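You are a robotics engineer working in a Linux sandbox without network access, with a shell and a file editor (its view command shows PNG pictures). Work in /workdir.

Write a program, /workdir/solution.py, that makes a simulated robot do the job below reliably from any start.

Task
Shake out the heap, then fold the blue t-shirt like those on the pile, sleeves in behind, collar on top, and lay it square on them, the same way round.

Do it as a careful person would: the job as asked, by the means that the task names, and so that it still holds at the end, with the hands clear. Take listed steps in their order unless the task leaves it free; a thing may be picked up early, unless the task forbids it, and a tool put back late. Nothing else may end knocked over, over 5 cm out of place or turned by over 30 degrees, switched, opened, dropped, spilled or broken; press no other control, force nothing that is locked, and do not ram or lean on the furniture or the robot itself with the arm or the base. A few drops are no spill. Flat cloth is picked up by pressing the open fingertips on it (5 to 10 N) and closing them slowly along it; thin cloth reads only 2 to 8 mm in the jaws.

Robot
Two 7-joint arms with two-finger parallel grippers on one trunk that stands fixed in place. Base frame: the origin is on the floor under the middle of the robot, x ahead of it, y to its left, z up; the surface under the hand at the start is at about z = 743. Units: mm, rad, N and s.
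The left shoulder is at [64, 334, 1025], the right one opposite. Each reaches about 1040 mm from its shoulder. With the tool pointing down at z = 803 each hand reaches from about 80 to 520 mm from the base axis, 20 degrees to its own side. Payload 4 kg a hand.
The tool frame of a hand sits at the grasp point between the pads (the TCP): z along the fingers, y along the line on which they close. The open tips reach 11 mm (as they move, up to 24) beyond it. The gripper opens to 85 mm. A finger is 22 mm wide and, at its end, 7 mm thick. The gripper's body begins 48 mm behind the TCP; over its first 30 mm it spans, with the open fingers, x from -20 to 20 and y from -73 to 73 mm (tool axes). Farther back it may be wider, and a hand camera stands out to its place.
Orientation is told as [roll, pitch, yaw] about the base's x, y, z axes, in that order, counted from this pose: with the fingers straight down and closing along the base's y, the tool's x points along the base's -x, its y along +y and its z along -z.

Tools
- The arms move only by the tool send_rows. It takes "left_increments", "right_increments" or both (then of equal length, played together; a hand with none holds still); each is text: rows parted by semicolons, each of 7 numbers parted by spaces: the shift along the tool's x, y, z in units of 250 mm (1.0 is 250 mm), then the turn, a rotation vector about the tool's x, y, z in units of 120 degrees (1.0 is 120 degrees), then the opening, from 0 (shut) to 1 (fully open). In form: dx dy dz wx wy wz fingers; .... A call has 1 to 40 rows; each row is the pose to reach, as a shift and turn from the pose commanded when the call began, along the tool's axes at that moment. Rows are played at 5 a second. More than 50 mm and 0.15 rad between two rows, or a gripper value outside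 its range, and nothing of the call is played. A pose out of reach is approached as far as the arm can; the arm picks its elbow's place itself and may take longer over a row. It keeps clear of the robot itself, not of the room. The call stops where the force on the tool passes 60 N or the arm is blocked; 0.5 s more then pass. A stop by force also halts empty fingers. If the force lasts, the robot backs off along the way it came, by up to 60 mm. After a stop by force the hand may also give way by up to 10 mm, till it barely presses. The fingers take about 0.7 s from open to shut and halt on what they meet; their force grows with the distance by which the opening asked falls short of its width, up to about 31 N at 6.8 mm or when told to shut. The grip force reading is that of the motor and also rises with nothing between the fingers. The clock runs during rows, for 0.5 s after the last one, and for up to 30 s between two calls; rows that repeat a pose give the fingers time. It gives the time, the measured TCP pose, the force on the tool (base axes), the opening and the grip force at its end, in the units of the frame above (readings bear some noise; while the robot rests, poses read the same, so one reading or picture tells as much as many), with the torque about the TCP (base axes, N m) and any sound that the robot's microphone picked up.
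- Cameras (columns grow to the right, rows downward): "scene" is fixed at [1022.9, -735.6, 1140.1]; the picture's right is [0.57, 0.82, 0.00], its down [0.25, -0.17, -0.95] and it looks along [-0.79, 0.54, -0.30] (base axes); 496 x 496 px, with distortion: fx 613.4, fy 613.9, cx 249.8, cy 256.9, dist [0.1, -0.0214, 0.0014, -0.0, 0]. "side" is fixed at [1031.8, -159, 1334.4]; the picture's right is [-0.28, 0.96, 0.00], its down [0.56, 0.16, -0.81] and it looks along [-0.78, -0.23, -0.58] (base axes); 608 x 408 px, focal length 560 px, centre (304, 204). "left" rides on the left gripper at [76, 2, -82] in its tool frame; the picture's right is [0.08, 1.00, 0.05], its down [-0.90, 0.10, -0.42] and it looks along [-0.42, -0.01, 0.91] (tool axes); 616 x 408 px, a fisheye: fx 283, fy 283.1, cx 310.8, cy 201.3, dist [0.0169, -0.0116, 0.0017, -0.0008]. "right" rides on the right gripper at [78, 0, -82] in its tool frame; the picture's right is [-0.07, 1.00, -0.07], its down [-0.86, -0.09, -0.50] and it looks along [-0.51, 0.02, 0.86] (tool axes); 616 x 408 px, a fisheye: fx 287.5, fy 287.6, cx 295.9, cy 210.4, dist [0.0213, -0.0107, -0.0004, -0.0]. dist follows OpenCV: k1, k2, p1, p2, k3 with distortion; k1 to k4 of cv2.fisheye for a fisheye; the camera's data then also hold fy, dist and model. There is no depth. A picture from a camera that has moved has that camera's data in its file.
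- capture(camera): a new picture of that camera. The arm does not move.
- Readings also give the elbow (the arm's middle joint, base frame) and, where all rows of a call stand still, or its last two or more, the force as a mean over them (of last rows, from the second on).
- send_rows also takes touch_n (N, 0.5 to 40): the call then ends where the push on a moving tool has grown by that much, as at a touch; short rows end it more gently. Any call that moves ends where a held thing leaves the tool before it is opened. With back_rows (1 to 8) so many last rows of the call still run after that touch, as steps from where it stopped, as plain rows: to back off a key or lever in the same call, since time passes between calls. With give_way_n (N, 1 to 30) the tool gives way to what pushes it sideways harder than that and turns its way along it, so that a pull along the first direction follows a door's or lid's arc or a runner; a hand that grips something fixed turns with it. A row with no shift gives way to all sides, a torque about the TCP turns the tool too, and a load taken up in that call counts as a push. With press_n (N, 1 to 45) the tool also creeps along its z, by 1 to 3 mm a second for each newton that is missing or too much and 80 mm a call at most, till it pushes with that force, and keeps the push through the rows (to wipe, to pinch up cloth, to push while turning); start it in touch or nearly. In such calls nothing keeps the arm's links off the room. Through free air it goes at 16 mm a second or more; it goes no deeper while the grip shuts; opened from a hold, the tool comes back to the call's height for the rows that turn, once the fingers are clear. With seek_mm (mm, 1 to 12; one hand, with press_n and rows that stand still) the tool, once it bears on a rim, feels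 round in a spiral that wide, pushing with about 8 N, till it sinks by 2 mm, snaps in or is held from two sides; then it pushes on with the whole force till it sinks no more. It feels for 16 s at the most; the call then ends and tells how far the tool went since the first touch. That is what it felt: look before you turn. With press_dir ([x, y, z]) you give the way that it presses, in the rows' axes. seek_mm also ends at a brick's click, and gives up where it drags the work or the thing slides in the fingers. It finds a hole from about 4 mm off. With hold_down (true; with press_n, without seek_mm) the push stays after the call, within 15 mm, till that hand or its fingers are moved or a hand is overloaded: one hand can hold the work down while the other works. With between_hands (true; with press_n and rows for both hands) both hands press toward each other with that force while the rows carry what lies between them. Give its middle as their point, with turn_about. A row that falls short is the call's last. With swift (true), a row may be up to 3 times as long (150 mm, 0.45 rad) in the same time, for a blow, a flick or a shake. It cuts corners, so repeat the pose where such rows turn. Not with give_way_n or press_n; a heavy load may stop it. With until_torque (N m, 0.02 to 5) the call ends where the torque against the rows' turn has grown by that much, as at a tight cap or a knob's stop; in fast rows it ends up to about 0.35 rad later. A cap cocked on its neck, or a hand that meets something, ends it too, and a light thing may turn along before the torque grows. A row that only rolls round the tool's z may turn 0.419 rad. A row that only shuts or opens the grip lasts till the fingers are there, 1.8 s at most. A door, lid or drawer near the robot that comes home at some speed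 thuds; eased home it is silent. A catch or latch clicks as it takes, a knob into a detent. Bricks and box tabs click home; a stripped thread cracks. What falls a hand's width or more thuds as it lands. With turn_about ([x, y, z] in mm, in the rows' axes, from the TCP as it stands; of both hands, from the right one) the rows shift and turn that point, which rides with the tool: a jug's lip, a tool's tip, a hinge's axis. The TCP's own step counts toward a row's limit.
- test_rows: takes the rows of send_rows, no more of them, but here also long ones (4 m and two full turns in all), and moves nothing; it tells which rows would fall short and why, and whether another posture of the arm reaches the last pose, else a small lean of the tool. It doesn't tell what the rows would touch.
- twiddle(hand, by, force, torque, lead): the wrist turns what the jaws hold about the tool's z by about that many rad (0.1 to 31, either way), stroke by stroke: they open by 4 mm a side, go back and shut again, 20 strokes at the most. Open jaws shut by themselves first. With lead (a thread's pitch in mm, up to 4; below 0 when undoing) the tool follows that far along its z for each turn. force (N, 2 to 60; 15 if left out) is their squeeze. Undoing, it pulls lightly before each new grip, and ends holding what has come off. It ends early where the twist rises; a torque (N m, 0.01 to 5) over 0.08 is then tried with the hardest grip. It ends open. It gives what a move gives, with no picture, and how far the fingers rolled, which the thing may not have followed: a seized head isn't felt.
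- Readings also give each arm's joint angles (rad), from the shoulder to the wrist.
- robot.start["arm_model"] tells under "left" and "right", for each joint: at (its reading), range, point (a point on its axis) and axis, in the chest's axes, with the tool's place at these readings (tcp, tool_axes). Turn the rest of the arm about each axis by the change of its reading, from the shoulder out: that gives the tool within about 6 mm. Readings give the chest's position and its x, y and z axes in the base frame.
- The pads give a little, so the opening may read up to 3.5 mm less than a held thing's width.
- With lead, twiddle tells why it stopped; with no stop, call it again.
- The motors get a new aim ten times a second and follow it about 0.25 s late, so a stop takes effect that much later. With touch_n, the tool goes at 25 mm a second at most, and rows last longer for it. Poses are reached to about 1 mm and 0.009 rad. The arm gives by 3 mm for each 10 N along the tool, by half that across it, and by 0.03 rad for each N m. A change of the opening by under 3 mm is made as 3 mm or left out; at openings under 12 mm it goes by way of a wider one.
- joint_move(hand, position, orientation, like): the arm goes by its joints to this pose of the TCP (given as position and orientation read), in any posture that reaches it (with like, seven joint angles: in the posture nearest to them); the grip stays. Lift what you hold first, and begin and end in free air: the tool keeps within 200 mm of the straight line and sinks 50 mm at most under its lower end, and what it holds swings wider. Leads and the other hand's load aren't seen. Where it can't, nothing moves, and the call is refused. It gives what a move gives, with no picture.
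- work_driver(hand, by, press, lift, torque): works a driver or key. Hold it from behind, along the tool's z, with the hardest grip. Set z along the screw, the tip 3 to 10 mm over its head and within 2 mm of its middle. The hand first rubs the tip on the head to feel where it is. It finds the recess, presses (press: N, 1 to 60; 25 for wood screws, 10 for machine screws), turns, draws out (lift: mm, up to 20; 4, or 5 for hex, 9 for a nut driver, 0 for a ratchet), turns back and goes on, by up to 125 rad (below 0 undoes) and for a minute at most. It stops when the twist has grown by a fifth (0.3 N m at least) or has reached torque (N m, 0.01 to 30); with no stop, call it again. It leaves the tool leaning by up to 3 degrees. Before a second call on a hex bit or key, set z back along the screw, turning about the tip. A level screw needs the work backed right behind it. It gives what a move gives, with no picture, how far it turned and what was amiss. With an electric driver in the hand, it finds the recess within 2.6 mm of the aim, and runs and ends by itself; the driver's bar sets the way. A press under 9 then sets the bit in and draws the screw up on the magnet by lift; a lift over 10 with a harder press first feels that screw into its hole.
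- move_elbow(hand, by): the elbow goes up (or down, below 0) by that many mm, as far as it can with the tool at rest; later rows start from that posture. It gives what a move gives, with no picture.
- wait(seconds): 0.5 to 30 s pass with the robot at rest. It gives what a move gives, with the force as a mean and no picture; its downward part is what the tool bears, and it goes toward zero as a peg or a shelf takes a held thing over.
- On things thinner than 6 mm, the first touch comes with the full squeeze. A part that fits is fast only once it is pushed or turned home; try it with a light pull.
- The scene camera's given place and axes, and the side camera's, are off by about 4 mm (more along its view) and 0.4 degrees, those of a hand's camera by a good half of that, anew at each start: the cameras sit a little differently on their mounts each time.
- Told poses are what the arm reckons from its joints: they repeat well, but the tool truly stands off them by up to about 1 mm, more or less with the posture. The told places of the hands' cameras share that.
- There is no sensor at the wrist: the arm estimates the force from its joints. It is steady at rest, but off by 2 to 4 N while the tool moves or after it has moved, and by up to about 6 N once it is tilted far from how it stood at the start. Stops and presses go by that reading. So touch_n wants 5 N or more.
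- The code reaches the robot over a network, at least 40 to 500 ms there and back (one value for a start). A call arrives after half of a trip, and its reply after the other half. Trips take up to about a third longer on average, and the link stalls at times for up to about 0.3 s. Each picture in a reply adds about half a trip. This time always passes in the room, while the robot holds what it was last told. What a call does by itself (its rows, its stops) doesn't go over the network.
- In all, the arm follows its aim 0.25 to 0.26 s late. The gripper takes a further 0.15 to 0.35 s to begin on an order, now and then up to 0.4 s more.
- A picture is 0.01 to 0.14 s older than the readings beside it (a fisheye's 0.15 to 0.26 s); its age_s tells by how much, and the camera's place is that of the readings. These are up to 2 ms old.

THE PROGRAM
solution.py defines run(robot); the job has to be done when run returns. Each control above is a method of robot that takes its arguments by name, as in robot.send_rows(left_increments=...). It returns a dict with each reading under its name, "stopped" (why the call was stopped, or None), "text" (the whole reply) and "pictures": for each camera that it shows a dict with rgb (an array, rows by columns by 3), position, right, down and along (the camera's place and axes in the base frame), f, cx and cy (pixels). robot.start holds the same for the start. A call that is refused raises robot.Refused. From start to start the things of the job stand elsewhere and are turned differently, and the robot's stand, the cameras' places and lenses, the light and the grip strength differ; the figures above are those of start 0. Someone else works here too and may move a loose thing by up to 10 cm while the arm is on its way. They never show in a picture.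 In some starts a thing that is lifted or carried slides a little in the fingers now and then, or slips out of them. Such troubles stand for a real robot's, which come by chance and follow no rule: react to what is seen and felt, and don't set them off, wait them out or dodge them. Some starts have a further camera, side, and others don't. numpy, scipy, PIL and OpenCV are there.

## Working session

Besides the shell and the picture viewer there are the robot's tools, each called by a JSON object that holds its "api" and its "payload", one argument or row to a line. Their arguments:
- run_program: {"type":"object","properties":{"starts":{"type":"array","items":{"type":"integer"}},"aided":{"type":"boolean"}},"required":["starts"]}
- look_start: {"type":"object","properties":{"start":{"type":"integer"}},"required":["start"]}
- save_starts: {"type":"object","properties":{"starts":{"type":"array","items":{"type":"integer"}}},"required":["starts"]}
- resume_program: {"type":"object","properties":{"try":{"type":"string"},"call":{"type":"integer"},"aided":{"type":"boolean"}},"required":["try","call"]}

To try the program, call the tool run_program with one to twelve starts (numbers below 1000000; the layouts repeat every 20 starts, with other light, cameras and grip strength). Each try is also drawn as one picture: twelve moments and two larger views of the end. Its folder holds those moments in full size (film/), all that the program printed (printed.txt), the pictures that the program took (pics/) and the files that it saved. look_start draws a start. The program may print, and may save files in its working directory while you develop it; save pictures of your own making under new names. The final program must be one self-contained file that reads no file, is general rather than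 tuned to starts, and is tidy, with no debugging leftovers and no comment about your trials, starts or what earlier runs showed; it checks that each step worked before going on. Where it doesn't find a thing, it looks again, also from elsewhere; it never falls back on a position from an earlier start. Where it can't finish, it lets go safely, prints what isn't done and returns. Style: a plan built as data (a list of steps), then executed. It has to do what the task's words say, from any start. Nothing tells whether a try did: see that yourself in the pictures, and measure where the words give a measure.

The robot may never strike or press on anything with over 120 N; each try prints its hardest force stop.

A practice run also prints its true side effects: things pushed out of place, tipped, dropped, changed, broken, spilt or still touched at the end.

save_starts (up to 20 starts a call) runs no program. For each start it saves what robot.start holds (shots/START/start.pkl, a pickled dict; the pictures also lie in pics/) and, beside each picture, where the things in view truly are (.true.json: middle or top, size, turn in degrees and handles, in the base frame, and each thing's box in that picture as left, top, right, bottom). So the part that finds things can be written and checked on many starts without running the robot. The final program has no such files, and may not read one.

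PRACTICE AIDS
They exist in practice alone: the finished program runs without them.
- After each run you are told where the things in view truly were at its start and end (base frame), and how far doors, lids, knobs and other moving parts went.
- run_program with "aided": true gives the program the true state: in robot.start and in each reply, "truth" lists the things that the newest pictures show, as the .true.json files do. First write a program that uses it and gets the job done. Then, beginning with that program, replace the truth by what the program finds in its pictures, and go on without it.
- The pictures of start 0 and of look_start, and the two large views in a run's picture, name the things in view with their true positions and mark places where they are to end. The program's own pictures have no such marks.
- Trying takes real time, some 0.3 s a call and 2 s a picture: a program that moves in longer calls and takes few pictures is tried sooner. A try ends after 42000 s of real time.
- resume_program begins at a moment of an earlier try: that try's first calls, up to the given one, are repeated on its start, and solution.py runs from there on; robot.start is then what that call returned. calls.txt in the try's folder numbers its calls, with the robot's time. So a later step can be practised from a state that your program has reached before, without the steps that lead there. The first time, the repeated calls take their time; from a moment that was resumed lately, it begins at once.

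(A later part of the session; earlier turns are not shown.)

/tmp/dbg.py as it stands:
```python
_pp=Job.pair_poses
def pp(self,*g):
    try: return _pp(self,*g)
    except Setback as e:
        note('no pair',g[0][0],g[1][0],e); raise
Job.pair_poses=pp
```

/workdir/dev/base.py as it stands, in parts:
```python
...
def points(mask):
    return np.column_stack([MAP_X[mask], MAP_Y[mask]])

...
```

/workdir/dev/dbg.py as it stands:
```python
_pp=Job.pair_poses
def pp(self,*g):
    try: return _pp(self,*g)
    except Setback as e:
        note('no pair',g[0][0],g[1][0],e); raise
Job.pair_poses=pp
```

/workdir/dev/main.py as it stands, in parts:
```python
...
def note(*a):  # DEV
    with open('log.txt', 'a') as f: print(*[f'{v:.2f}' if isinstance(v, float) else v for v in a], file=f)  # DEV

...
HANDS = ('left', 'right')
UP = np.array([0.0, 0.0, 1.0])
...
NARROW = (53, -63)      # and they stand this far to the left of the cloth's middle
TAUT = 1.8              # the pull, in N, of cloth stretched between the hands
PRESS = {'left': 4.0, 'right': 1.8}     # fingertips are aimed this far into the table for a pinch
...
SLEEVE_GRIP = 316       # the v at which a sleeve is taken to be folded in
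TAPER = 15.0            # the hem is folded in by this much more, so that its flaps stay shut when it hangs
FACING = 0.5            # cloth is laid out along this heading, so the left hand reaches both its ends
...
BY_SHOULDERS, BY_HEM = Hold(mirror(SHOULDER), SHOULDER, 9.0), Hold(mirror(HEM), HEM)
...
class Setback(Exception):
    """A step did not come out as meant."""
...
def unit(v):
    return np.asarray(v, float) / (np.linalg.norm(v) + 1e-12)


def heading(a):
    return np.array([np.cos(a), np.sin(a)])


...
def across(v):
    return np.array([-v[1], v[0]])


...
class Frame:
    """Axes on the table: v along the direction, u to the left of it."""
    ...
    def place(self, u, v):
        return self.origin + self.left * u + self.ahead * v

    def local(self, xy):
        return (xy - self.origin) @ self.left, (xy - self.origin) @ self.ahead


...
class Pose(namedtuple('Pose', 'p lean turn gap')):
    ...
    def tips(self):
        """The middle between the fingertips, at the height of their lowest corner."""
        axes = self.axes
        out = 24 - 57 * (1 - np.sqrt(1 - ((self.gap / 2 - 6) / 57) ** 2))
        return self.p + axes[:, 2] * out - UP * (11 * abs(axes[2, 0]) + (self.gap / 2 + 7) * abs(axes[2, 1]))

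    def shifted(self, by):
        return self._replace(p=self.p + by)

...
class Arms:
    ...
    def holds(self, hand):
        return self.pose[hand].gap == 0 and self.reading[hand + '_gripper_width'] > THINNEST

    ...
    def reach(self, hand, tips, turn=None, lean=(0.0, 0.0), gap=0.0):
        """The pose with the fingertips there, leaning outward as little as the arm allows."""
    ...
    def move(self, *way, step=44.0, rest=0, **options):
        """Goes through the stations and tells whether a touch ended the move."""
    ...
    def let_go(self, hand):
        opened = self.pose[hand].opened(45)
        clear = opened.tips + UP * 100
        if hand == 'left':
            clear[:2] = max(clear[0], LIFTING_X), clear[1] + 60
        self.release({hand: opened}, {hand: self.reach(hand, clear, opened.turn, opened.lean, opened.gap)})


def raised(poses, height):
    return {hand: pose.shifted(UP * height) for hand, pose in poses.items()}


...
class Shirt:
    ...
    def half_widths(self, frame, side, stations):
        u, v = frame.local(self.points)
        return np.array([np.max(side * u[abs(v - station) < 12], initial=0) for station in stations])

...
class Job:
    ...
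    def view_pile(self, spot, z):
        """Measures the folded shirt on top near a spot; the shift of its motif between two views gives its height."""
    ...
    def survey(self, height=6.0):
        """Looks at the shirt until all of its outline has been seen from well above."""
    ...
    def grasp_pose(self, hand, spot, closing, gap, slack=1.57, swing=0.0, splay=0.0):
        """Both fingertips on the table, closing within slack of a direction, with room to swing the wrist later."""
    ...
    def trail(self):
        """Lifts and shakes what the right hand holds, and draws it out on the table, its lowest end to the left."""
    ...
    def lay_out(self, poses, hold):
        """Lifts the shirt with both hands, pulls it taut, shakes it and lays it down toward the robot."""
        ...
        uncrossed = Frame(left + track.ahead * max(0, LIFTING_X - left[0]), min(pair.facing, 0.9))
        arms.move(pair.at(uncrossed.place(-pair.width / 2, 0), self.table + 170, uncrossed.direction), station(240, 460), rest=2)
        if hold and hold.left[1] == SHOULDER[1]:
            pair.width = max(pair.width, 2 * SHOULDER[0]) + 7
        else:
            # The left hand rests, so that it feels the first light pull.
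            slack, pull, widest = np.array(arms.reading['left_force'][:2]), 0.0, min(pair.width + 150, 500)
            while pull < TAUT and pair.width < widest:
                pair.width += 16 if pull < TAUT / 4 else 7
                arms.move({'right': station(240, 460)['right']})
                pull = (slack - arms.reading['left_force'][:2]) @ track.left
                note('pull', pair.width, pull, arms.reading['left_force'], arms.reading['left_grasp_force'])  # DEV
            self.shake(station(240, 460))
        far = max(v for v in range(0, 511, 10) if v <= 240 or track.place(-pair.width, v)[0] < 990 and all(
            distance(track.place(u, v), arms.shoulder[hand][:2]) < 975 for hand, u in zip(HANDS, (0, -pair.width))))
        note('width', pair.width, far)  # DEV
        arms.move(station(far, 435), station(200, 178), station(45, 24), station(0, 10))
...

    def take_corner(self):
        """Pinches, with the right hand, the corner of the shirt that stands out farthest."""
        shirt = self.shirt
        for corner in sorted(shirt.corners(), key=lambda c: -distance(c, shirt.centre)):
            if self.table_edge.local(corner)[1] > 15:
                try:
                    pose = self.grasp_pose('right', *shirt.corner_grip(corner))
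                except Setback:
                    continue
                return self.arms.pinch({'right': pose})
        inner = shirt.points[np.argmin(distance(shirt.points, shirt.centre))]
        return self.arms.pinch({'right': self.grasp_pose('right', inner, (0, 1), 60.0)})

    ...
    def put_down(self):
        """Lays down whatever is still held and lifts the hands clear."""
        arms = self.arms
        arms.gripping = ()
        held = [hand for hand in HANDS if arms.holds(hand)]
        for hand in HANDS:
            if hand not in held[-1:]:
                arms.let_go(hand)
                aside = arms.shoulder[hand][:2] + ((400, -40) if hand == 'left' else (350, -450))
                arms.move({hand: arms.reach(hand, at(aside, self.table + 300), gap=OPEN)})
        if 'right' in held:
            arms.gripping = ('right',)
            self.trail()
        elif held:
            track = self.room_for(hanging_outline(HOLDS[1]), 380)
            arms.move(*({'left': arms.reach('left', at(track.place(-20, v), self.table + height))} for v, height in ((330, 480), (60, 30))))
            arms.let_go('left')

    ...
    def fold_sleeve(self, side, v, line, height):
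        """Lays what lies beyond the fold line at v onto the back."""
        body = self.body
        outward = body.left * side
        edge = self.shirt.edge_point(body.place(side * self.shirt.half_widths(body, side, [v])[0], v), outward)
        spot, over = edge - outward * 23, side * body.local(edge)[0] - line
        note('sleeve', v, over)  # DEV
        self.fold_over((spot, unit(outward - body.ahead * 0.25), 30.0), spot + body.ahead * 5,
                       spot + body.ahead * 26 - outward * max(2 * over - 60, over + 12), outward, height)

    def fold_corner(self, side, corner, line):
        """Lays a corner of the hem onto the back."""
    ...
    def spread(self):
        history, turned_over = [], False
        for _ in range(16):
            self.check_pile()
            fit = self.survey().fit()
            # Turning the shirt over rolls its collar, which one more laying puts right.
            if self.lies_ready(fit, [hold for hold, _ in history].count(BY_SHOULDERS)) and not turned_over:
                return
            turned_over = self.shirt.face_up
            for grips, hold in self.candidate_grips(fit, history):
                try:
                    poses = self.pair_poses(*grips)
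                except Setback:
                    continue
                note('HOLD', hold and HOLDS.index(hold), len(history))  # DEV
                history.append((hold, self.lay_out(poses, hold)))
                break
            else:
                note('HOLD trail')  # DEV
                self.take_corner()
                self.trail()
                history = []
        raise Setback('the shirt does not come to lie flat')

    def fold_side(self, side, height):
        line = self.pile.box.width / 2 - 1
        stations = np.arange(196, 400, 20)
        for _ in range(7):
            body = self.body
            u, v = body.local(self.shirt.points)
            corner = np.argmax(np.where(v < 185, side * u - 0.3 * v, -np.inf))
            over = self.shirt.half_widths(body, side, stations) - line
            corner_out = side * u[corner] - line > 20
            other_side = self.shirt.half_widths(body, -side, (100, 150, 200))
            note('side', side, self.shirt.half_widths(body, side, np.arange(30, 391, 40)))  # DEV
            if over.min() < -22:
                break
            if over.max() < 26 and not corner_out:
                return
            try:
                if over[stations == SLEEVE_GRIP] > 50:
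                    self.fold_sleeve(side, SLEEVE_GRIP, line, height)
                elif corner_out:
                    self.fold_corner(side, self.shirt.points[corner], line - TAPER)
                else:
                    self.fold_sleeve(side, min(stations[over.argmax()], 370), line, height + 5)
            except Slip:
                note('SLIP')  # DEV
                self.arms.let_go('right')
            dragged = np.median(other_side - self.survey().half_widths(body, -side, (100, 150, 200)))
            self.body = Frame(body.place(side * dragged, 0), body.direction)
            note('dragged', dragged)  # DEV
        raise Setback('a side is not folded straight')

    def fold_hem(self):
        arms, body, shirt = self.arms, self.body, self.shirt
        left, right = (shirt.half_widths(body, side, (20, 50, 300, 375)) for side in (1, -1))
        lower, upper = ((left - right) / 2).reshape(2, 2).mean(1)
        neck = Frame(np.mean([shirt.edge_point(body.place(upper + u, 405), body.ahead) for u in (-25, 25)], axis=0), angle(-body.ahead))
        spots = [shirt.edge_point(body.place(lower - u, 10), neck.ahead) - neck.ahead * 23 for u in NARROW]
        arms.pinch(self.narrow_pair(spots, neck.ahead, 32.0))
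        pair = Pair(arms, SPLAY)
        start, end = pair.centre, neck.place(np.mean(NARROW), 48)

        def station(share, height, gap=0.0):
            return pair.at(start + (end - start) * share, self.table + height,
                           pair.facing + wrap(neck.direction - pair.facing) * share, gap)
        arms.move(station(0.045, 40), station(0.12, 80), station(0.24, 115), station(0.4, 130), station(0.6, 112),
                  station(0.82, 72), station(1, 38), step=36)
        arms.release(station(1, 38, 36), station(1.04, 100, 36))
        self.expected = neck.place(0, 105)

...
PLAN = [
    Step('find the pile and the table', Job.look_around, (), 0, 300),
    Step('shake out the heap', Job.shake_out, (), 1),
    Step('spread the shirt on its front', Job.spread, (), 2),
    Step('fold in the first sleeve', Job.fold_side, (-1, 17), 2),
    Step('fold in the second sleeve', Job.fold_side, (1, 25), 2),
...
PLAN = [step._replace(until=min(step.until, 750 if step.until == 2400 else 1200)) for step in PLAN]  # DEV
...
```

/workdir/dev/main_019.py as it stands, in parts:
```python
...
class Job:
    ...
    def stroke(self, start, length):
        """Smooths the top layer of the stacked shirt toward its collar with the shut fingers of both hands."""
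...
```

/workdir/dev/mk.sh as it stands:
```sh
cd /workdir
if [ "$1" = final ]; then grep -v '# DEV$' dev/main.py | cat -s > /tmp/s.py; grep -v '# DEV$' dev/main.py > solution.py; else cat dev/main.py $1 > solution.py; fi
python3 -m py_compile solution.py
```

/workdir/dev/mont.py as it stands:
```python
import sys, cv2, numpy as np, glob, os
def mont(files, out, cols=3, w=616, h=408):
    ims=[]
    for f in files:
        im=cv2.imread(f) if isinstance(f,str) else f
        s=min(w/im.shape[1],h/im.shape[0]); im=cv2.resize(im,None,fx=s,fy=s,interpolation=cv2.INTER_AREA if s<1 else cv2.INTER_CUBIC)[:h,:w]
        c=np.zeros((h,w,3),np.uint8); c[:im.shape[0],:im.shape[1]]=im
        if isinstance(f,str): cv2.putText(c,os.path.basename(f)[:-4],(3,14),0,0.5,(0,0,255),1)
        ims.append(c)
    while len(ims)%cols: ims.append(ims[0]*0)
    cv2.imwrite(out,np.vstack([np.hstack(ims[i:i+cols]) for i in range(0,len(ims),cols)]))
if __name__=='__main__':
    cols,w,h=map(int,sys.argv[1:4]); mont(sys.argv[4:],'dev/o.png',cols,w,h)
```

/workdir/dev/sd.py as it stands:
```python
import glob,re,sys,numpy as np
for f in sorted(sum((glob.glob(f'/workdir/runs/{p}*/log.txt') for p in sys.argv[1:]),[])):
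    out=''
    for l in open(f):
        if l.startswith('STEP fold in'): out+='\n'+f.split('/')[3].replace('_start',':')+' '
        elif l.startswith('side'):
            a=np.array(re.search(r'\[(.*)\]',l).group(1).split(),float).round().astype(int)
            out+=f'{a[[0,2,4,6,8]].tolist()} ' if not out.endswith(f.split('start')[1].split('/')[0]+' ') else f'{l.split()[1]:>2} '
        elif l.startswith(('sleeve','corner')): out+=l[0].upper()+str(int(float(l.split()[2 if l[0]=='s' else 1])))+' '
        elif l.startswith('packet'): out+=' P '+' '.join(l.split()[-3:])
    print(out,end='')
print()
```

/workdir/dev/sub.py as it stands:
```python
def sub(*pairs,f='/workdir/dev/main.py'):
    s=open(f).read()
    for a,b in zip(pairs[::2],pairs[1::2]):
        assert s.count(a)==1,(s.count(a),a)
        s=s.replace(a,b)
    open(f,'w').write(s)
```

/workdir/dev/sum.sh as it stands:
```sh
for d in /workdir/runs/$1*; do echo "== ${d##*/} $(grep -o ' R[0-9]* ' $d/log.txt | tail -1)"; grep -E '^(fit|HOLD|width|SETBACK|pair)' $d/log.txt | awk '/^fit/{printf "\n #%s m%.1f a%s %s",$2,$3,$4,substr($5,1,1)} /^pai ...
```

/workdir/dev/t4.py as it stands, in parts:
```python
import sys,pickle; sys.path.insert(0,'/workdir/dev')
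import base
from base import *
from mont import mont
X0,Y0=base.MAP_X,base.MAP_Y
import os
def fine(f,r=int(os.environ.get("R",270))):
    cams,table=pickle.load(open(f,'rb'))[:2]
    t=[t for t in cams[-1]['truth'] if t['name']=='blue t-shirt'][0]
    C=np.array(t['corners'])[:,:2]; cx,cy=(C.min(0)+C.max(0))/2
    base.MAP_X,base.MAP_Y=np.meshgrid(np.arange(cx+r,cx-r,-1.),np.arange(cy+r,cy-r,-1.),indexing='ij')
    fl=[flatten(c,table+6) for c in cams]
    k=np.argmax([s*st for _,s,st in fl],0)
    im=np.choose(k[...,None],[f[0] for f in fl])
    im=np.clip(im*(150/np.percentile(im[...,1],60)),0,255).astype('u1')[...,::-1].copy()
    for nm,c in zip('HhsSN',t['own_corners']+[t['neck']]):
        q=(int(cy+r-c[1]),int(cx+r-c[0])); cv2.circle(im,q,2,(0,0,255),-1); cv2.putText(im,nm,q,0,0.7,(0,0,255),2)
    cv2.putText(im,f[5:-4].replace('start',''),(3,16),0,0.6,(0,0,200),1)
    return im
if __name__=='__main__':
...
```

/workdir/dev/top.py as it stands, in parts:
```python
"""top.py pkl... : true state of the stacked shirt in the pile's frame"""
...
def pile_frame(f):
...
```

```bash
cd /workdir/dev; cp main.py main_036.py; python3 - <<'EOF'
from sub import sub
sub('pair.width += 16 if pull < TAUT / 4 else 7','pair.width += 20 if pull < TAUT / 3 else 11',
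'''    def take_corner(self):''','''    def stroke(self, start, end):
        """Draws the right fingertips just above two flat layers, to turn back cloth that lies folded on them."""
        arms = self.arms
        way = unit(end - start)
        first, last = (self.grasp_pose('right', spot, across(way), 20.0, slack=0.5) for spot in (start, end))
        last = arms.reach('right', last.tips, first.turn, max(first.lean, last.lean, key=np.linalg.norm), first.gap)
        first, last = ({'right': pose.shifted(UP * (PRESS['right'] + 7))} for pose in (first, last))
        arms.move(raised(first, 70), raised(first, 20), rest=1)
        arms.move(first, first, last, last, raised(last, 70), step=20)

    def take_corner(self):''',
'''            turned_over = self.shirt.face_up
''','''            if turned_over and fit.misfit > 6.5:
                track = Frame(np.mean(history[-1][1], axis=0), FACING)
                self.stroke(track.place(0, 70), track.place(0, -55))
                fit = self.survey().fit()
                note('stroked', self.count, fit.misfit)  # DEV
''',
'''                history.append((hold, self.lay_out(poses, hold)))
''','''                history.append((hold, self.lay_out(poses, hold)))
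                turned_over = self.shirt.face_up and hold and hold[:2] == BY_SHOULDERS[:2]
''',
'''                self.trail()
                history = []
''','''                self.trail()
                history, turned_over = [], False
''',
'''spot + body.ahead * 5,
                       spot + body.ahead * 26 - outward * max(2 * over - 60, over + 12), outward, height)''',
'''spot,
                       spot - outward * max(2 * over + 1.3 * height - 82, over + 12), outward, height)''')
s=open('main.py').read()
i=s.index('    def fold_side('); j=s.index('    def fold_hem(')
s=s[:i]+'''    def fold_side(self, side, height):
        line = self.pile.box.width / 2 - 1
        stations = np.arange(196, 400, 20)
        tapered, strokes = False, 0
        for _ in range(8):
            body = self.body
            u, v = body.local(self.shirt.points)
            corner = np.argmax(np.where(v < 185, side * u - 0.3 * v, -np.inf))
            over = self.shirt.half_widths(body, side, stations) - line
            other_side = self.shirt.half_widths(body, -side, (100, 150, 200))
            note('side', side, self.shirt.half_widths(body, side, np.arange(30, 391, 40)))  # DEV
            if over.min() < -22:
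                break
            try:
                if over[stations == SLEEVE_GRIP] > 50:
                    self.fold_sleeve(side, SLEEVE_GRIP, line, height)
                elif side * u[corner] - line < 35 and not tapered and strokes < 2:
                    # A corner that came over with the sleeve is turned back, to be folded in far enough.
                    note('stroke', side * u[corner])  # DEV
                    self.stroke(body.place(-side * 10, 32), body.place(side * 145, 32))
                    strokes += 1
                elif side * u[corner] - line > 20:
                    self.fold_corner(side, self.shirt.points[corner], line - TAPER)
                    tapered = True
                elif over.max() > 30:
                    self.fold_sleeve(side, min(stations[over.argmax()], 370), line, height + 5)
                else:
                    return
            except Slip:
                note('SLIP')  # DEV
                self.arms.let_go('right')
            dragged = np.median(other_side - self.survey().half_widths(body, -side, (100, 150, 200)))
            self.body = Frame(body.place(side * dragged, 0), body.direction)
            note('dragged', dragged)  # DEV
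        raise Setback('a side is not folded straight')

'''+s[j:]
s=s.replace('neck.place(np.mean(NARROW), 48)','neck.place(np.mean(NARROW), 52)')
open('main.py','w').write(s)
EOF
cat > x8.py <<'EOF'
def run(robot):
    job=Job(robot); job.table,job.seat=740.49,785.66; job.table_edge=Frame((354,-500),0.08)
    track=Frame(np.mean([job.arms.pose[h].tips[:2] for h in HANDS],axis=0)+heading(FACING)*8,FACING)
    job.pile=job.view_pile(np.array([544.5,-30.]),786)
    job.expected=track.place(0,200); note('m',job.survey().fit().misfit)
    job.stroke(track.place(0, 70), track.place(0, -55))
    for step in PLAN[2:5]:
        note('STEP',step.what)
        try: step.action(job,*step.arguments)
        except Setback as e: print(e); break
EOF
cd ..; sed -i "s/elif l.startswith('packet')/elif l.startswith('stroke '): out+='STROKE '\n        elif l.startswith('packet')/" dev/sd.py; sh dev/mk.sh dev/dbg.py; python3 dev/fake.py 11 16; sh dev/mk.sh dev/x8.py
```

```text
11 The shirt lies folded on the pile.
16 The shirt lies folded on the pile.
```

{"api": "resume_program", "payload": {
  "try": "036_start136",
  "call": 163,
  "aided": true
}}

```text
start 136: the program ran to its end; ended at 494 s after 97 calls; force stops 0; side effects: none; picture: runs/037_start136/film.png
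truly, at the start (base frame, mm): blue t-shirt middle [602.0, -362.0, 768.0], its own corners (two of the hem, then the upper outer ends) [[598.0, -427.0, 742.0], [677.0, -379.0, 742.0], [696.0, -344.0, 741.0], [532.0, -423.0, 741.0]], the middle of its top edge [600.0, -260.0, 742.0], 20% lying open; folded blue t-shirt middle [549.0, -31.0, 780.0], turned -116.0 degrees; folded blue t-shirt middle [554.0, -28.0, 758.0], turned -117.0 degrees; pile board middle [554.0, -30.0, 744.0], turned -116.0 degrees
truly, at the end (base frame, mm): blue t-shirt middle [604.0, -417.0, 750.0], its own corners (two of the hem, then the upper outer ends) [[789.0, -334.0, 757.0], [803.0, -338.0, 756.0], [544.0, -474.0, 750.0], [527.0, -414.0, 766.0]], the middle of its top edge [436.0, -518.0, 743.0], 48% lying open; folded blue t-shirt middle [549.0, -31.0, 780.0], turned -116.0 degrees; folded blue t-shirt middle [555.0, -28.0, 758.0], turned -117.0 degrees
```

```bash
cd /workdir; sh dev/sum.sh 037; python3 dev/sd.py 037; R=290 python3 dev/t4.py 5 380 runs/037*/map*.pkl
```

```text
== 037_start136  R1505 
 #2 m5.1 a0.92 F >0/0 f26 w251 #3 m3.6 a0.95 F

037:136 -1 S108 [109, 103, 100, 94, 92] STROKE [158, 139, 124, 106, 90] C85 [75, 78, 88, 93, 84] 
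037:136  1 S119 [123, 112, 99, 88, 78] C53 [88, 88, 96, 92, 83] 
```

View /workdir/dev/o.png

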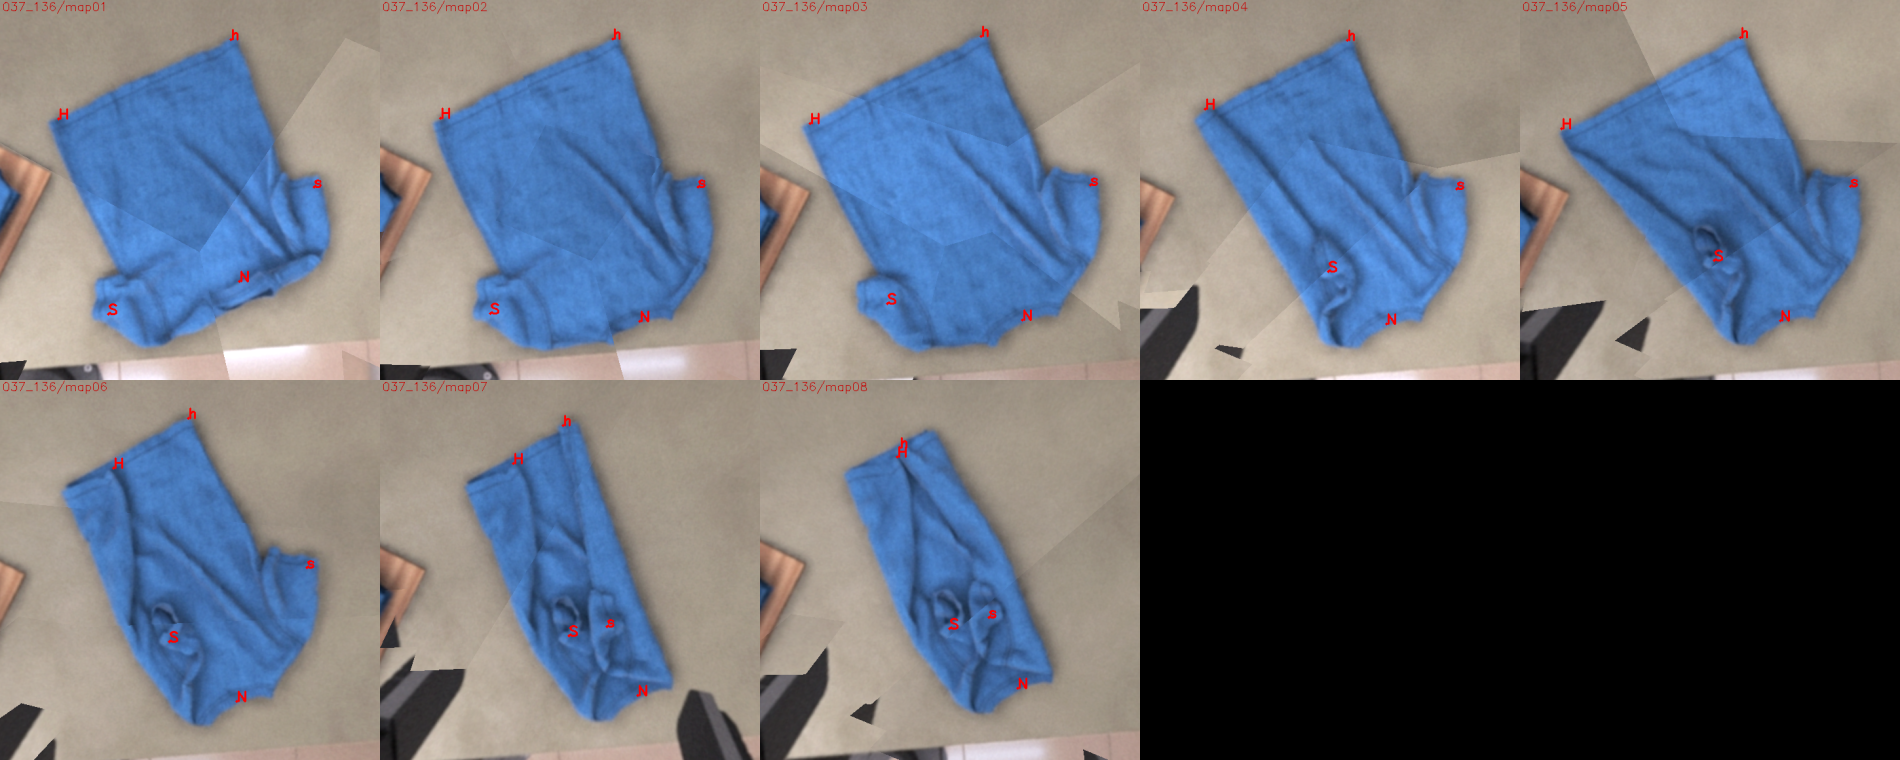

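```bash
cd /workdir/dev; python3 - <<'EOF'
from sub import sub
sub('''spot - outward * max(2 * over + 1.3 * height - 82, over + 12)''','''spot + body.ahead * 3 - outward * max(2 * over + 0.8 * height - 75, over + 12)''',
'- line < 35 and not tapered','- line < 42 and not tapered',
'neck.place(np.mean(NARROW), 52)','neck.place(np.mean(NARROW), 44)',
'''THINNEST = 0.3          # shut jaws read more than this when they hold cloth
''','''THINNEST = 0.3          # shut jaws read more than this when they hold cloth,
FIRM = 1.1              # and more than this when they hold enough of it to lift the shirt
''',
'''        if not all(self.holds(hand) for hand in poses):
''','''        if not all(self.reading[hand + '_gripper_width'] > FIRM for hand in poses):
''',
'750 if step.until == 2400 else 1200','480 if step.until == 2400 else 800')
EOF
cd ..; sh dev/mk.sh dev/dbg.py; python3 dev/fake.py 0 3
```

```text
0 The shirt lies folded on the pile.
3 The shirt lies folded on the pile.
```

{"api": "run_program", "payload": {
  "starts": [140,142,143,147,148,149,151,153,154,155,156,159],
  "aided": true
}}

```text
start 140: the program ran to its end; ended at 960 s after 453 calls; force stops 0; side effects: none; picture: runs/038_start140/film.png
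truly, at the start (base frame, mm): blue t-shirt middle [583.0, -373.0, 770.0], its own corners (two of the hem, then the upper outer ends) [[632.0, -416.0, 744.0], [644.0, -325.0, 744.0], [629.0, -288.0, 744.0], [587.0, -466.0, 744.0]], the middle of its top edge [503.0, -310.0, 744.0], 20% lying open; folded blue t-shirt middle [521.0, -49.0, 782.0], turned -111.0 degrees; folded blue t-shirt middle [527.0, -47.0, 761.0], turned -113.0 degrees; pile board middle [525.0, -48.0, 747.0], turned -112.0 degrees
truly, at the end (base frame, mm): blue t-shirt middle [499.0, -35.0, 805.0], its own corners (two of the hem, then the upper outer ends) [[608.0, -17.0, 797.0], [571.0, -82.0, 811.0], [545.0, -11.0, 814.0], [522.0, -37.0, 809.0]], the middle of its top edge [598.0, -76.0, 794.0], 27% lying open; folded blue t-shirt middle [518.0, -47.0, 782.0], turned -112.0 degrees
Could not fold in the first sleeve: a side is not folded straight.
Could not see that it lies square and flat: the shirt sticks out over the pile.
Not done: see that it lies square and flat.

start 142: the program ran to its end; ended at 646 s after 370 calls; force stops 0; side effects: none; picture: runs/038_start142/film.png
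truly, at the start (base frame, mm): blue t-shirt middle [566.0, -388.0, 761.0], its own corners (two of the hem, then the upper outer ends) [[555.0, -453.0, 735.0], [638.0, -415.0, 735.0], [662.0, -382.0, 734.0], [489.0, -441.0, 734.0]], the middle of its top edge [577.0, -287.0, 735.0], 20% lying open; folded blue t-shirt middle [555.0, -16.0, 773.0], turned -78.0 degrees; folded blue t-shirt middle [564.0, -6.0, 751.0], turned -80.0 degrees; pile board middle [558.0, -12.0, 737.0], turned -79.0 degrees
truly, at the end (base frame, mm): blue t-shirt middle [536.0, -24.0, 797.0], its own corners (two of the hem, then the upper outer ends) [[631.0, 32.0, 790.0], [637.0, -43.0, 796.0], [550.0, 39.0, 800.0], [551.0, -22.0, 795.0]], the middle of its top edge [644.0, -17.0, 789.0], 26% lying open; folded blue t-shirt middle [555.0, -16.0, 773.0], turned -78.0 degrees; folded blue t-shirt middle [564.0, -6.0, 751.0], turned -80.0 degrees; pile board middle [558.0, -12.0, 737.0], turned -79.0 degrees
Could not fold in the first sleeve: a side is not folded straight.
The shirt lies folded on the pile.

start 143: the program ran to its end; ended at 1063 s after 604 calls; force stops 0; side effects: none; picture: runs/038_start143/film.png
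truly, at the start (base frame, mm): blue t-shirt middle [595.0, -309.0, 775.0], its own corners (two of the hem, then the upper outer ends) [[620.0, -249.0, 749.0], [530.0, -268.0, 749.0], [500.0, -295.0, 749.0], [682.0, -275.0, 749.0]], the middle of its top edge [563.0, -406.0, 749.0], 20% lying open; folded blue t-shirt middle [594.0, -33.0, 787.0], turned -54.0 degrees; folded blue t-shirt middle [599.0, -31.0, 765.0], turned -55.0 degrees; pile board middle [596.0, -28.0, 751.0], turned -54.0 degrees
truly, at the end (base frame, mm): blue t-shirt middle [572.0, -46.0, 812.0], its own corners (two of the hem, then the upper outer ends) [[616.0, 47.0, 804.0], [664.0, -11.0, 816.0], [642.0, -70.0, 808.0], [570.0, -40.0, 802.0]], the middle of its top edge [659.0, 22.0, 799.0], 28% lying open; folded blue t-shirt middle [594.0, -33.0, 787.0], turned -54.0 degrees
Could not fold in the first sleeve: a side is not folded straight.
Could not fold in the first sleeve: a side is not folded straight.
Could not see that it lies square and flat: the shirt sticks out over the pile.
Not done: see that it lies square and flat.

start 147: the program ran to its end; ended at 1030 s after 545 calls; force stops 0; side effects: none; picture: runs/038_start147/film.png
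truly, at the start (base frame, mm): blue t-shirt middle [618.0, -300.0, 765.0], its own corners (two of the hem, then the upper outer ends) [[662.0, -252.0, 739.0], [571.0, -238.0, 739.0], [534.0, -253.0, 738.0], [711.0, -297.0, 738.0]], the middle of its top edge [554.0, -379.0, 739.0], 20% lying open; folded blue t-shirt middle [574.0, 83.0, 776.0], turned -91.0 degrees; folded blue t-shirt middle [582.0, 79.0, 755.0], turned -92.0 degrees; pile board middle [578.0, 86.0, 741.0], turned -92.0 degrees
truly, at the end (base frame, mm): blue t-shirt middle [625.0, -279.0, 747.0], its own corners (two of the hem, then the upper outer ends) [[805.0, -160.0, 745.0], [784.0, -155.0, 756.0], [553.0, -336.0, 760.0], [550.0, -298.0, 752.0]], the middle of its top edge [469.0, -378.0, 739.0], 44% lying open; folded blue t-shirt middle [574.0, 83.0, 776.0], turned -91.0 degrees; folded blue t-shirt middle [582.0, 79.0, 755.0], turned -92.0 degrees; pile board middle [578.0, 86.0, 741.0], turned -92.0 degrees
Could not fold in the first sleeve: a side is not folded straight.
Could not fold the hem up to the collar: the fingers missed the cloth.
Not done: fold the hem up to the collar; see that it is folded like the others; lay it on the pile, collar on top; see that it lies square and flat.

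start 148: the program ran to its end; ended at 609 s after 325 calls; force stops 0; side effects: none; picture: runs/038_start148/film.png
truly, at the start (base frame, mm): blue t-shirt middle [525.0, -437.0, 768.0], its own corners (two of the hem, then the upper outer ends) [[518.0, -502.0, 742.0], [599.0, -459.0, 742.0], [620.0, -425.0, 742.0], [451.0, -494.0, 742.0]], the middle of its top edge [529.0, -335.0, 742.0], 20% lying open; folded blue t-shirt middle [573.0, -104.0, 780.0], turned -76.0 degrees; folded blue t-shirt middle [581.0, -97.0, 759.0], turned -78.0 degrees; pile board middle [576.0, -100.0, 745.0], turned -77.0 degrees
truly, at the end (base frame, mm): blue t-shirt middle [560.0, -111.0, 805.0], its own corners (two of the hem, then the upper outer ends) [[630.0, -58.0, 799.0], [653.0, -118.0, 799.0], [609.0, -56.0, 805.0], [538.0, -83.0, 822.0]], the middle of its top edge [669.0, -108.0, 792.0], 27% lying open
Could not see that it lies square and flat: the shirt sticks out over the pile.
Not done: see that it lies square and flat.

start 149: the program ran to its end; ended at 1170 s after 645 calls; force stops 0; side effects: none; picture: runs/038_start149/film.png
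truly, at the start (base frame, mm): blue t-shirt middle [550.0, -344.0, 771.0], its own corners (two of the hem, then the upper outer ends) [[501.0, -300.0, 745.0], [489.0, -391.0, 745.0], [504.0, -429.0, 744.0], [546.0, -251.0, 744.0]], the middle of its top edge [630.0, -407.0, 745.0], 20% lying open; folded blue t-shirt middle [576.0, -37.0, 782.0], turned -85.0 degrees; folded blue t-shirt middle [585.0, -33.0, 761.0], turned -87.0 degrees; pile board middle [579.0, -34.0, 747.0], turned -86.0 degrees
truly, at the end (base frame, mm): blue t-shirt middle [546.0, -402.0, 751.0], its own corners (two of the hem, then the upper outer ends) [[633.0, -177.0, 750.0], [773.0, -311.0, 754.0], [535.0, -511.0, 744.0], [479.0, -450.0, 763.0]], the middle of its top edge [406.0, -545.0, 746.0], 67% lying open; folded blue t-shirt middle [576.0, -37.0, 782.0], turned -85.0 degrees
Could not fold in the first sleeve: a side is not folded straight.
Could not fold in the first sleeve: a side is not folded straight.
Could not fold in the first sleeve: a side is not folded straight.
Not done: fold in the first sleeve; fold in the second sleeve; fold the hem up to the collar; see that it is folded like the others; lay it on the pile, collar on top; see that it lies square and flat.

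start 151: the program ran to its end; ended at 637 s after 348 calls; force stops 0; side effects: none; picture: runs/038_start151/film.png
truly, at the start (base frame, mm): blue t-shirt middle [538.0, -435.0, 767.0], its own corners (two of the hem, then the upper outer ends) [[473.0, -428.0, 741.0], [516.0, -509.0, 741.0], [550.0, -530.0, 740.0], [481.0, -361.0, 740.0]], the middle of its top edge [640.0, -439.0, 741.0], 20% lying open; folded blue t-shirt middle [568.0, -150.0, 778.0], turned -97.0 degrees; folded blue t-shirt middle [576.0, -153.0, 757.0], turned -99.0 degrees; pile board middle [573.0, -148.0, 743.0], turned -98.0 degrees
truly, at the end (base frame, mm): blue t-shirt middle [561.0, -142.0, 801.0], its own corners (two of the hem, then the upper outer ends) [[671.0, -65.0, 785.0], [649.0, -191.0, 800.0], [546.0, -219.0, 801.0], [587.0, -108.0, 803.0]], the middle of its top edge [669.0, -174.0, 792.0], 27% lying open
Could not see that it lies square and flat: the shirt sticks out over the pile.
Not done: see that it lies square and flat.

start 153: the program ran to its end; ended at 956 s after 528 calls; force stops 0; side effects: none; picture: runs/038_start153/film.png
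truly, at the start (base frame, mm): blue t-shirt middle [502.0, -464.0, 770.0], its own corners (two of the hem, then the upper outer ends) [[513.0, -399.0, 744.0], [430.0, -437.0, 744.0], [406.0, -470.0, 743.0], [579.0, -411.0, 743.0]], the middle of its top edge [491.0, -565.0, 744.0], 20% lying open; folded blue t-shirt middle [505.0, -153.0, 781.0], turned -83.0 degrees; folded blue t-shirt middle [515.0, -144.0, 760.0], turned -85.0 degrees; pile board middle [509.0, -150.0, 746.0], turned -84.0 degrees
truly, at the end (base frame, mm): blue t-shirt middle [491.0, -151.0, 804.0], its own corners (two of the hem, then the upper outer ends) [[582.0, -63.0, 794.0], [590.0, -176.0, 800.0], [528.0, -120.0, 798.0], [493.0, -132.0, 805.0]], the middle of its top edge [606.0, -164.0, 793.0], 29% lying open
Could not see that it lies square and flat: the shirt sticks out over the pile.
Could not see that it lies square and flat: the shirt sticks out over the pile.
Not done: see that it lies square and flat.

start 154: the program ran to its end; ended at 922 s after 439 calls; force stops 0; side effects: none; picture: runs/038_start154/film.png
truly, at the start (base frame, mm): blue t-shirt middle [586.0, -378.0, 772.0], its own corners (two of the hem, then the upper outer ends) [[643.0, -345.0, 746.0], [560.0, -305.0, 746.0], [519.0, -308.0, 745.0], [676.0, -403.0, 745.0]], the middle of its top edge [502.0, -435.0, 746.0], 20% lying open; folded blue t-shirt middle [602.0, -93.0, 784.0], turned -58.0 degrees; folded blue t-shirt middle [607.0, -91.0, 762.0], turned -59.0 degrees; pile board middle [604.0, -88.0, 748.0], turned -58.0 degrees
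truly, at the end (base frame, mm): blue t-shirt middle [578.0, -485.0, 755.0], its own corners (two of the hem, then the upper outer ends) [[783.0, -493.0, 763.0], [805.0, -497.0, 760.0], [466.0, -451.0, 778.0], [526.0, -484.0, 762.0]], the middle of its top edge [387.0, -530.0, 750.0], 43% lying open
Could not fold the hem up to the collar: the fingers missed the cloth.
Could not fold in the second sleeve: a side is not folded straight.
Not done: fold in the second sleeve; fold the hem up to the collar; see that it is folded like the others; lay it on the pile, collar on top; see that it lies square and flat.

start 155: the program ran to its end; ended at 1111 s after 525 calls; force stops 0; side effects: none; picture: runs/038_start155/film.png
truly, at the start (base frame, mm): blue t-shirt middle [615.0, -341.0, 765.0], its own corners (two of the hem, then the upper outer ends) [[669.0, -378.0, 739.0], [670.0, -286.0, 739.0], [650.0, -251.0, 738.0], [631.0, -433.0, 738.0]], the middle of its top edge [528.0, -288.0, 739.0], 20% lying open; folded blue t-shirt middle [488.0, 7.0, 776.0], turned -74.0 degrees; folded blue t-shirt middle [496.0, 17.0, 755.0], turned -76.0 degrees; pile board middle [491.0, 10.0, 741.0], turned -75.0 degrees
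truly, at the end (base frame, mm): blue t-shirt middle [473.0, 5.0, 799.0], its own corners (two of the hem, then the upper outer ends) [[532.0, 133.0, 789.0], [550.0, 5.0, 800.0], [500.0, 1.0, 796.0], [487.0, 31.0, 792.0]], the middle of its top edge [583.0, 7.0, 788.0], 30% lying open; folded blue t-shirt middle [488.0, 6.0, 776.0], turned -74.0 degrees; folded blue t-shirt middle [496.0, 17.0, 755.0], turned -76.0 degrees; pile board middle [491.0, 10.0, 741.0], turned -75.0 degrees
Could not fold in the first sleeve: a side is not folded straight.
Could not see that it lies square and flat: the shirt sticks out over the pile.
Not done: see that it lies square and flat.

start 156: the program ran to its end; ended at 1271 s after 668 calls; force stops 0; side effects: none; picture: runs/038_start156/film.png
truly, at the start (base frame, mm): blue t-shirt middle [602.0, -362.0, 768.0], its own corners (two of the hem, then the upper outer ends) [[598.0, -427.0, 742.0], [677.0, -379.0, 742.0], [696.0, -344.0, 741.0], [532.0, -423.0, 741.0]], the middle of its top edge [600.0, -260.0, 742.0], 20% lying open; folded blue t-shirt middle [549.0, -31.0, 780.0], turned -116.0 degrees; folded blue t-shirt middle [554.0, -28.0, 758.0], turned -117.0 degrees; pile board middle [554.0, -30.0, 744.0], turned -116.0 degrees
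truly, at the end (base frame, mm): blue t-shirt middle [602.0, -393.0, 746.0], its own corners (two of the hem, then the upper outer ends) [[692.0, -153.0, 757.0], [842.0, -350.0, 747.0], [668.0, -604.0, 746.0], [559.0, -411.0, 753.0]], the middle of its top edge [452.0, -513.0, 742.0], 73% lying open; folded blue t-shirt middle [549.0, -31.0, 780.0], turned -116.0 degrees; folded blue t-shirt middle [554.0, -28.0, 758.0], turned -117.0 degrees
Could not fold the hem up to the collar: the fingers missed the cloth.
Could not fold in the first sleeve: a side is not folded straight.
Not done: fold in the first sleeve; fold in the second sleeve; fold the hem up to the collar; see that it is folded like the others; lay it on the pile, collar on top; see that it lies square and flat.

start 159: the program ran to its end; ended at 1104 s after 632 calls; force stops 0; side effects: none; picture: runs/038_start159/film.png
truly, at the start (base frame, mm): blue t-shirt middle [578.0, -384.0, 771.0], its own corners (two of the hem, then the upper outer ends) [[575.0, -320.0, 746.0], [540.0, -353.0, 752.0], [486.0, -371.0, 746.0], [668.0, -361.0, 746.0]], the middle of its top edge [543.0, -485.0, 747.0], 21% lying open; folded blue t-shirt middle [570.0, -21.0, 784.0], turned -88.0 degrees; folded blue t-shirt middle [578.0, -18.0, 763.0], turned -89.0 degrees; pile board middle [573.0, -18.0, 749.0], turned -88.0 degrees
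truly, at the end (base frame, mm): blue t-shirt middle [549.0, -21.0, 808.0], its own corners (two of the hem, then the upper outer ends) [[637.0, -9.0, 816.0], [658.0, -60.0, 809.0], [571.0, 31.0, 804.0], [537.0, -50.0, 808.0]], the middle of its top edge [659.0, -18.0, 806.0], 26% lying open; folded blue t-shirt middle [570.0, -21.0, 784.0], turned -88.0 degrees; folded blue t-shirt middle [578.0, -18.0, 763.0], turned -89.0 degrees; pile board middle [573.0, -18.0, 749.0], turned -88.0 degrees
Could not fold in the second sleeve: a side is not folded straight.
The shirt lies folded on the pile.
```

```bash
cd /workdir; sed -i "s/if not out.endswith(f.split('start')\[1\].split('\/')\[0\]+' ')/if not out.endswith(':'+f.split('start')[1].split('\/')[0]+' ')/" dev/sd.py; python3 dev/sd.py 038 | tr -d ','; for d in runs/038*; do echo ${d##*t} $(grep -E '^(motif|overhang)' $d/log.txt | tail -n +2); done; python3 dev/top.py runs/038*/top*.pkl; grep -h -B2 'SETBACK the fingers missed' runs/038*/log.txt | cut -c1-150; python3 dev/pk.py 6 320 runs/038*
```

```text
038:140 -1 S142 [117 106 97 91 93] STROKE [148 120 94 72 55] 
038:140 -1 S116 [141 113 85 83 85] C70 [70 78 82 82 84] 
038:140  1 S137 [151 122 110 97 89] C79 [64 69 78 78 80]  P 170.38 207.83 0.92
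038:142 -1 S148 [120 111 103 95 92] STROKE [159 132 101 72 43] 
038:142 -1 S114 [132 99 91 86 86] C59 [75 79 82 85 87] 
038:142  1 S157 [144 112 91 88 88] C74 [70 85 97 107 115]  P 179.61 211.68 0.94
038:143 -1 S144 [104 100 96 90 87] STROKE [155 128 98 68 37] 
038:143 -1 S122 [106 98 94 87 81] STROKE [156 126 107 91 75] C85 [66 76 83 82 70] 
038:143 -1 S133 [99 93 90 86 87] STROKE [161 134 115 99 87] C91 [64 71 76 83 76] 
038:143  1 S106 [139 123 113 103 94] C67 [73 83 92 94 93]  P 187.93 211.82 0.87
038:147 -1 S106 [127 98 94 85 88] STROKE [141 120 90 70 61] 
038:147 -1 S106 [132 117 102 95 88] C60 [63 61 76 87 93] 
038:147  1 S122 [134 119 108 97 86] C60 [66 66 74 88 97] 
038:148 -1 S87 [164 149 117 94 96] C91 [81 80 85 88 92] 
038:148  1 S146 [127 111 84 85 87] C66 [65 80 88 93 100]  P 181.92 214.71 0.91
038:149 -1 S148 [121 116 108 101 97] STROKE [174 158 120 82 45] 
038:149 -1 S143 [109 101 91 87 88] STROKE [170 144 100 62 34] 
038:149 -1 S119 [96 94 92 87 85] STROKE [159 136 101 65 32] 
038:151 -1 S120 [139 104 94 91 89] C65 [72 82 87 90 93] 
038:151  1 S84 [166 144 106 75 88] C94 [77 79 81 80 89]  P 170.43 214.74 0.93
038:153 -1 S117 [144 108 96 92 92] C71 [74 84 92 94 100] 
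038:153  1 S144 [134 118 103 91 88] C64 [72 76 83 88 88]  P 191.16 213.40 0.90
038:153 -1 S118 [113 107 102 95 91] STROKE [162 140 124 105 89] C89 [78 85 88 92 82] 
038:153  1 S151 [149 95 88 87 89] C75 [77 85 89 89 90]  P 192.99 218.05 0.86
038:154 -1 S151 [109 104 96 94 94] STROKE [155 137 118 102 93] C84 [74 86 94 98 90] 
038:154  1 S161 [90 87 84 81 82] STROKE [146 120 98 88 82] C73 [67 74 86 83 78] 
038:154 -1 S112 [102 97 91 88 88] STROKE [153 131 112 96 85] C82 [71 83 97 91 80] 
038:154  1 S157 [89 87 83 79 81] STROKE [112 112 70 32 7] 
038:155 -1 S135 [107 101 95 91 92] STROKE [142 120 89 63 46] 
038:155 -1 S85 [136 133 123 114 104] C65 [64 74 92 102 102] 
038:155  1 S126 [157 134 113 100 84] C84 [73 83 90 92 88]  P 198.47 207.71 0.90
038:156 -1 S149 [136 126 112 104 99] C64 [66 76 83 94 97] 
038:156  1 S146 [119 107 92 85 86] STROKE [148 121 98 81 79] C74 [61 64 66 78 76] 
038:156 -1 S107 [127 122 112 108 100] STROKE [147 127 101 80 56] 
038:159 -1 S125 [127 116 105 97 92] STROKE [160 140 118 100 86] C87 [72 78 81 82 80] 
038:159  1 S166 [85 85 85 83 84] STROKE [158 128 89 51 14] 
038:159 -1 S135 [111 102 98 92 89] STROKE [159 135 118 104 91] C86 [70 78 85 90 85] 
038:159  1 S148 [142 101 89 87 87] C67 [80 86 89 90 90]  P 187.31 213.14 0.89
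140 motif [ 4.5 -22. ] [ 2.8 -11.6] -1.75 14.74 overhang [ 8.2 6.1 2.1 19.7]
142 motif [ -8.2 -22.6] [-4. -7.1] -4.49 11.42 overhang [ 2.5 7.2 8.7 16.2]
143 motif [ 2.6 -18.6] [ 2.9 -9.7] 3.12 14.45 overhang [18.3 6. 3.2 16.4]
147
148 motif [-15.1 -14.8] [-11.4 -7.2] -0.50 14.38 overhang [ 3.2 6. 19.5 12.1]
149
151 motif [ 5.5 -11.9] [ 9.5 -2.3] 0.84 13.32 overhang [22.3 4.8 1.9 6. ]
153 motif [ 1. -18.5] [ 3. -5.] -0.70 16.40 overhang [24. 6.8 17.3 10.7] motif [ -8. -14.8] [ 9.4 -2.8] -3.37 18.95 overhang [26.9 7.8 6.2 10.5]
154
155 motif [-11. -7.2] [ 3.7 -4.8] -4.81 17.37 overhang [20.9 6.2 17.7 10.7]
156
159 motif [ 0.1 -25. ] [ 4.3 -8.4] -0.05 5.06 overhang [8.7 4.8 1.4 9.4]
038_start140/top27 box [[-69, -122], [-84, 82], [92, 80], [85, -122]] own [[61, 70], [-13, 59], [44, 9], [12, -3]] N [2, 82] top 35 0.27
038_start142/top22 box [[83, -111], [-87, -121], [-97, 72], [68, 92]] own [[31, 84], [-43, 75], [55, 7], [-5, -5]] N [-19, 87] top 36 0.26
038_start143/top35 box [[88, -120], [-92, -110], [-84, 88], [75, 87]] own [[52, 65], [-23, 70], [-58, 17], [8, -24]] N [6, 85] top 42 0.28
038_start148/top18 box [[85, -108], [-88, -116], [-107, 84], [78, 82]] own [[31, 66], [-33, 74], [38, 47], [29, -29]] N [-27, 92] top 42 0.27
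038_start151/top20 box [[-77, -103], [-76, 104], [97, 92], [82, -111]] own [[97, 92], [-31, 85], [-71, -13], [44, 14]] N [-12, 103] top 34 0.27
038_start153/top17 box [[92, -109], [-87, -100], [-106, 74], [95, 94]] own [[102, 85], [-28, 65], [17, 35], [9, -13]] N [0, 95] top 36 0.3
038_start153/top33 box [[94, -105], [-91, -113], [-87, 94], [108, 73]] own [[80, 87], [-33, 82], [30, 27], [22, -9]] N [-23, 99] top 36 0.29
038_start155/top31 box [[98, -101], [-86, -116], [-103, 88], [109, 83]] own [[109, 77], [-19, 59], [-9, 10], [23, 6]] N [-26, 91] top 37 0.3
038_start159/top35 box [[79, -118], [-89, -107], [-88, 82], [80, 86]] own [[10, 67], [-42, 87], [52, 3], [-28, -34]] N [0, 89] top 35 0.26
  1015 R5173 l[764, -118, 733] e6 F6.4 w0.0 J0.1,0.6,0.5 r[819, -221, 735] e6 F7.5 w5.1 J0.1,1.2,-1.1 
  1018 R5201 l[764, -118, 803] e1 F0.6 w32.0 J0.1,0.7,0.5 r[819, -221, 805] e1 F0.2 w31.7 J0.1,1.4,-1.1 
SETBACK the fingers missed the cloth
--
  550 R2621 l[717, -322, 740] e7 F6.9 w0.0 J0.3,0.6,0.4 r[767, -427, 742] e5 F4.8 w4.8 J0.1,1.4,-0.9 
  552 R2650 l[717, -322, 810] e0 F0.7 w32.0 J0.3,0.7,0.4 r[767, -427, 812] e1 F-1.1 w31.6 J0.1,1.5,-0.9 
SETBACK the fingers missed the cloth
--
  624 R3328 l[743, -287, 736] e5 F6.0 w0.0 J0.2,0.6,0.4 r[764, -407, 738] e5 F5.9 w2.1 J0.3,1.3,-0.9 
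  627 R3354 l[743, -287, 806] e1 F-0.3 w31.9 J0.2,0.7,0.3 r[764, -407, 808] e0 F-0.7 w31.9 J0.3,1.5,-0.9 
SETBACK the fingers missed the cloth
```

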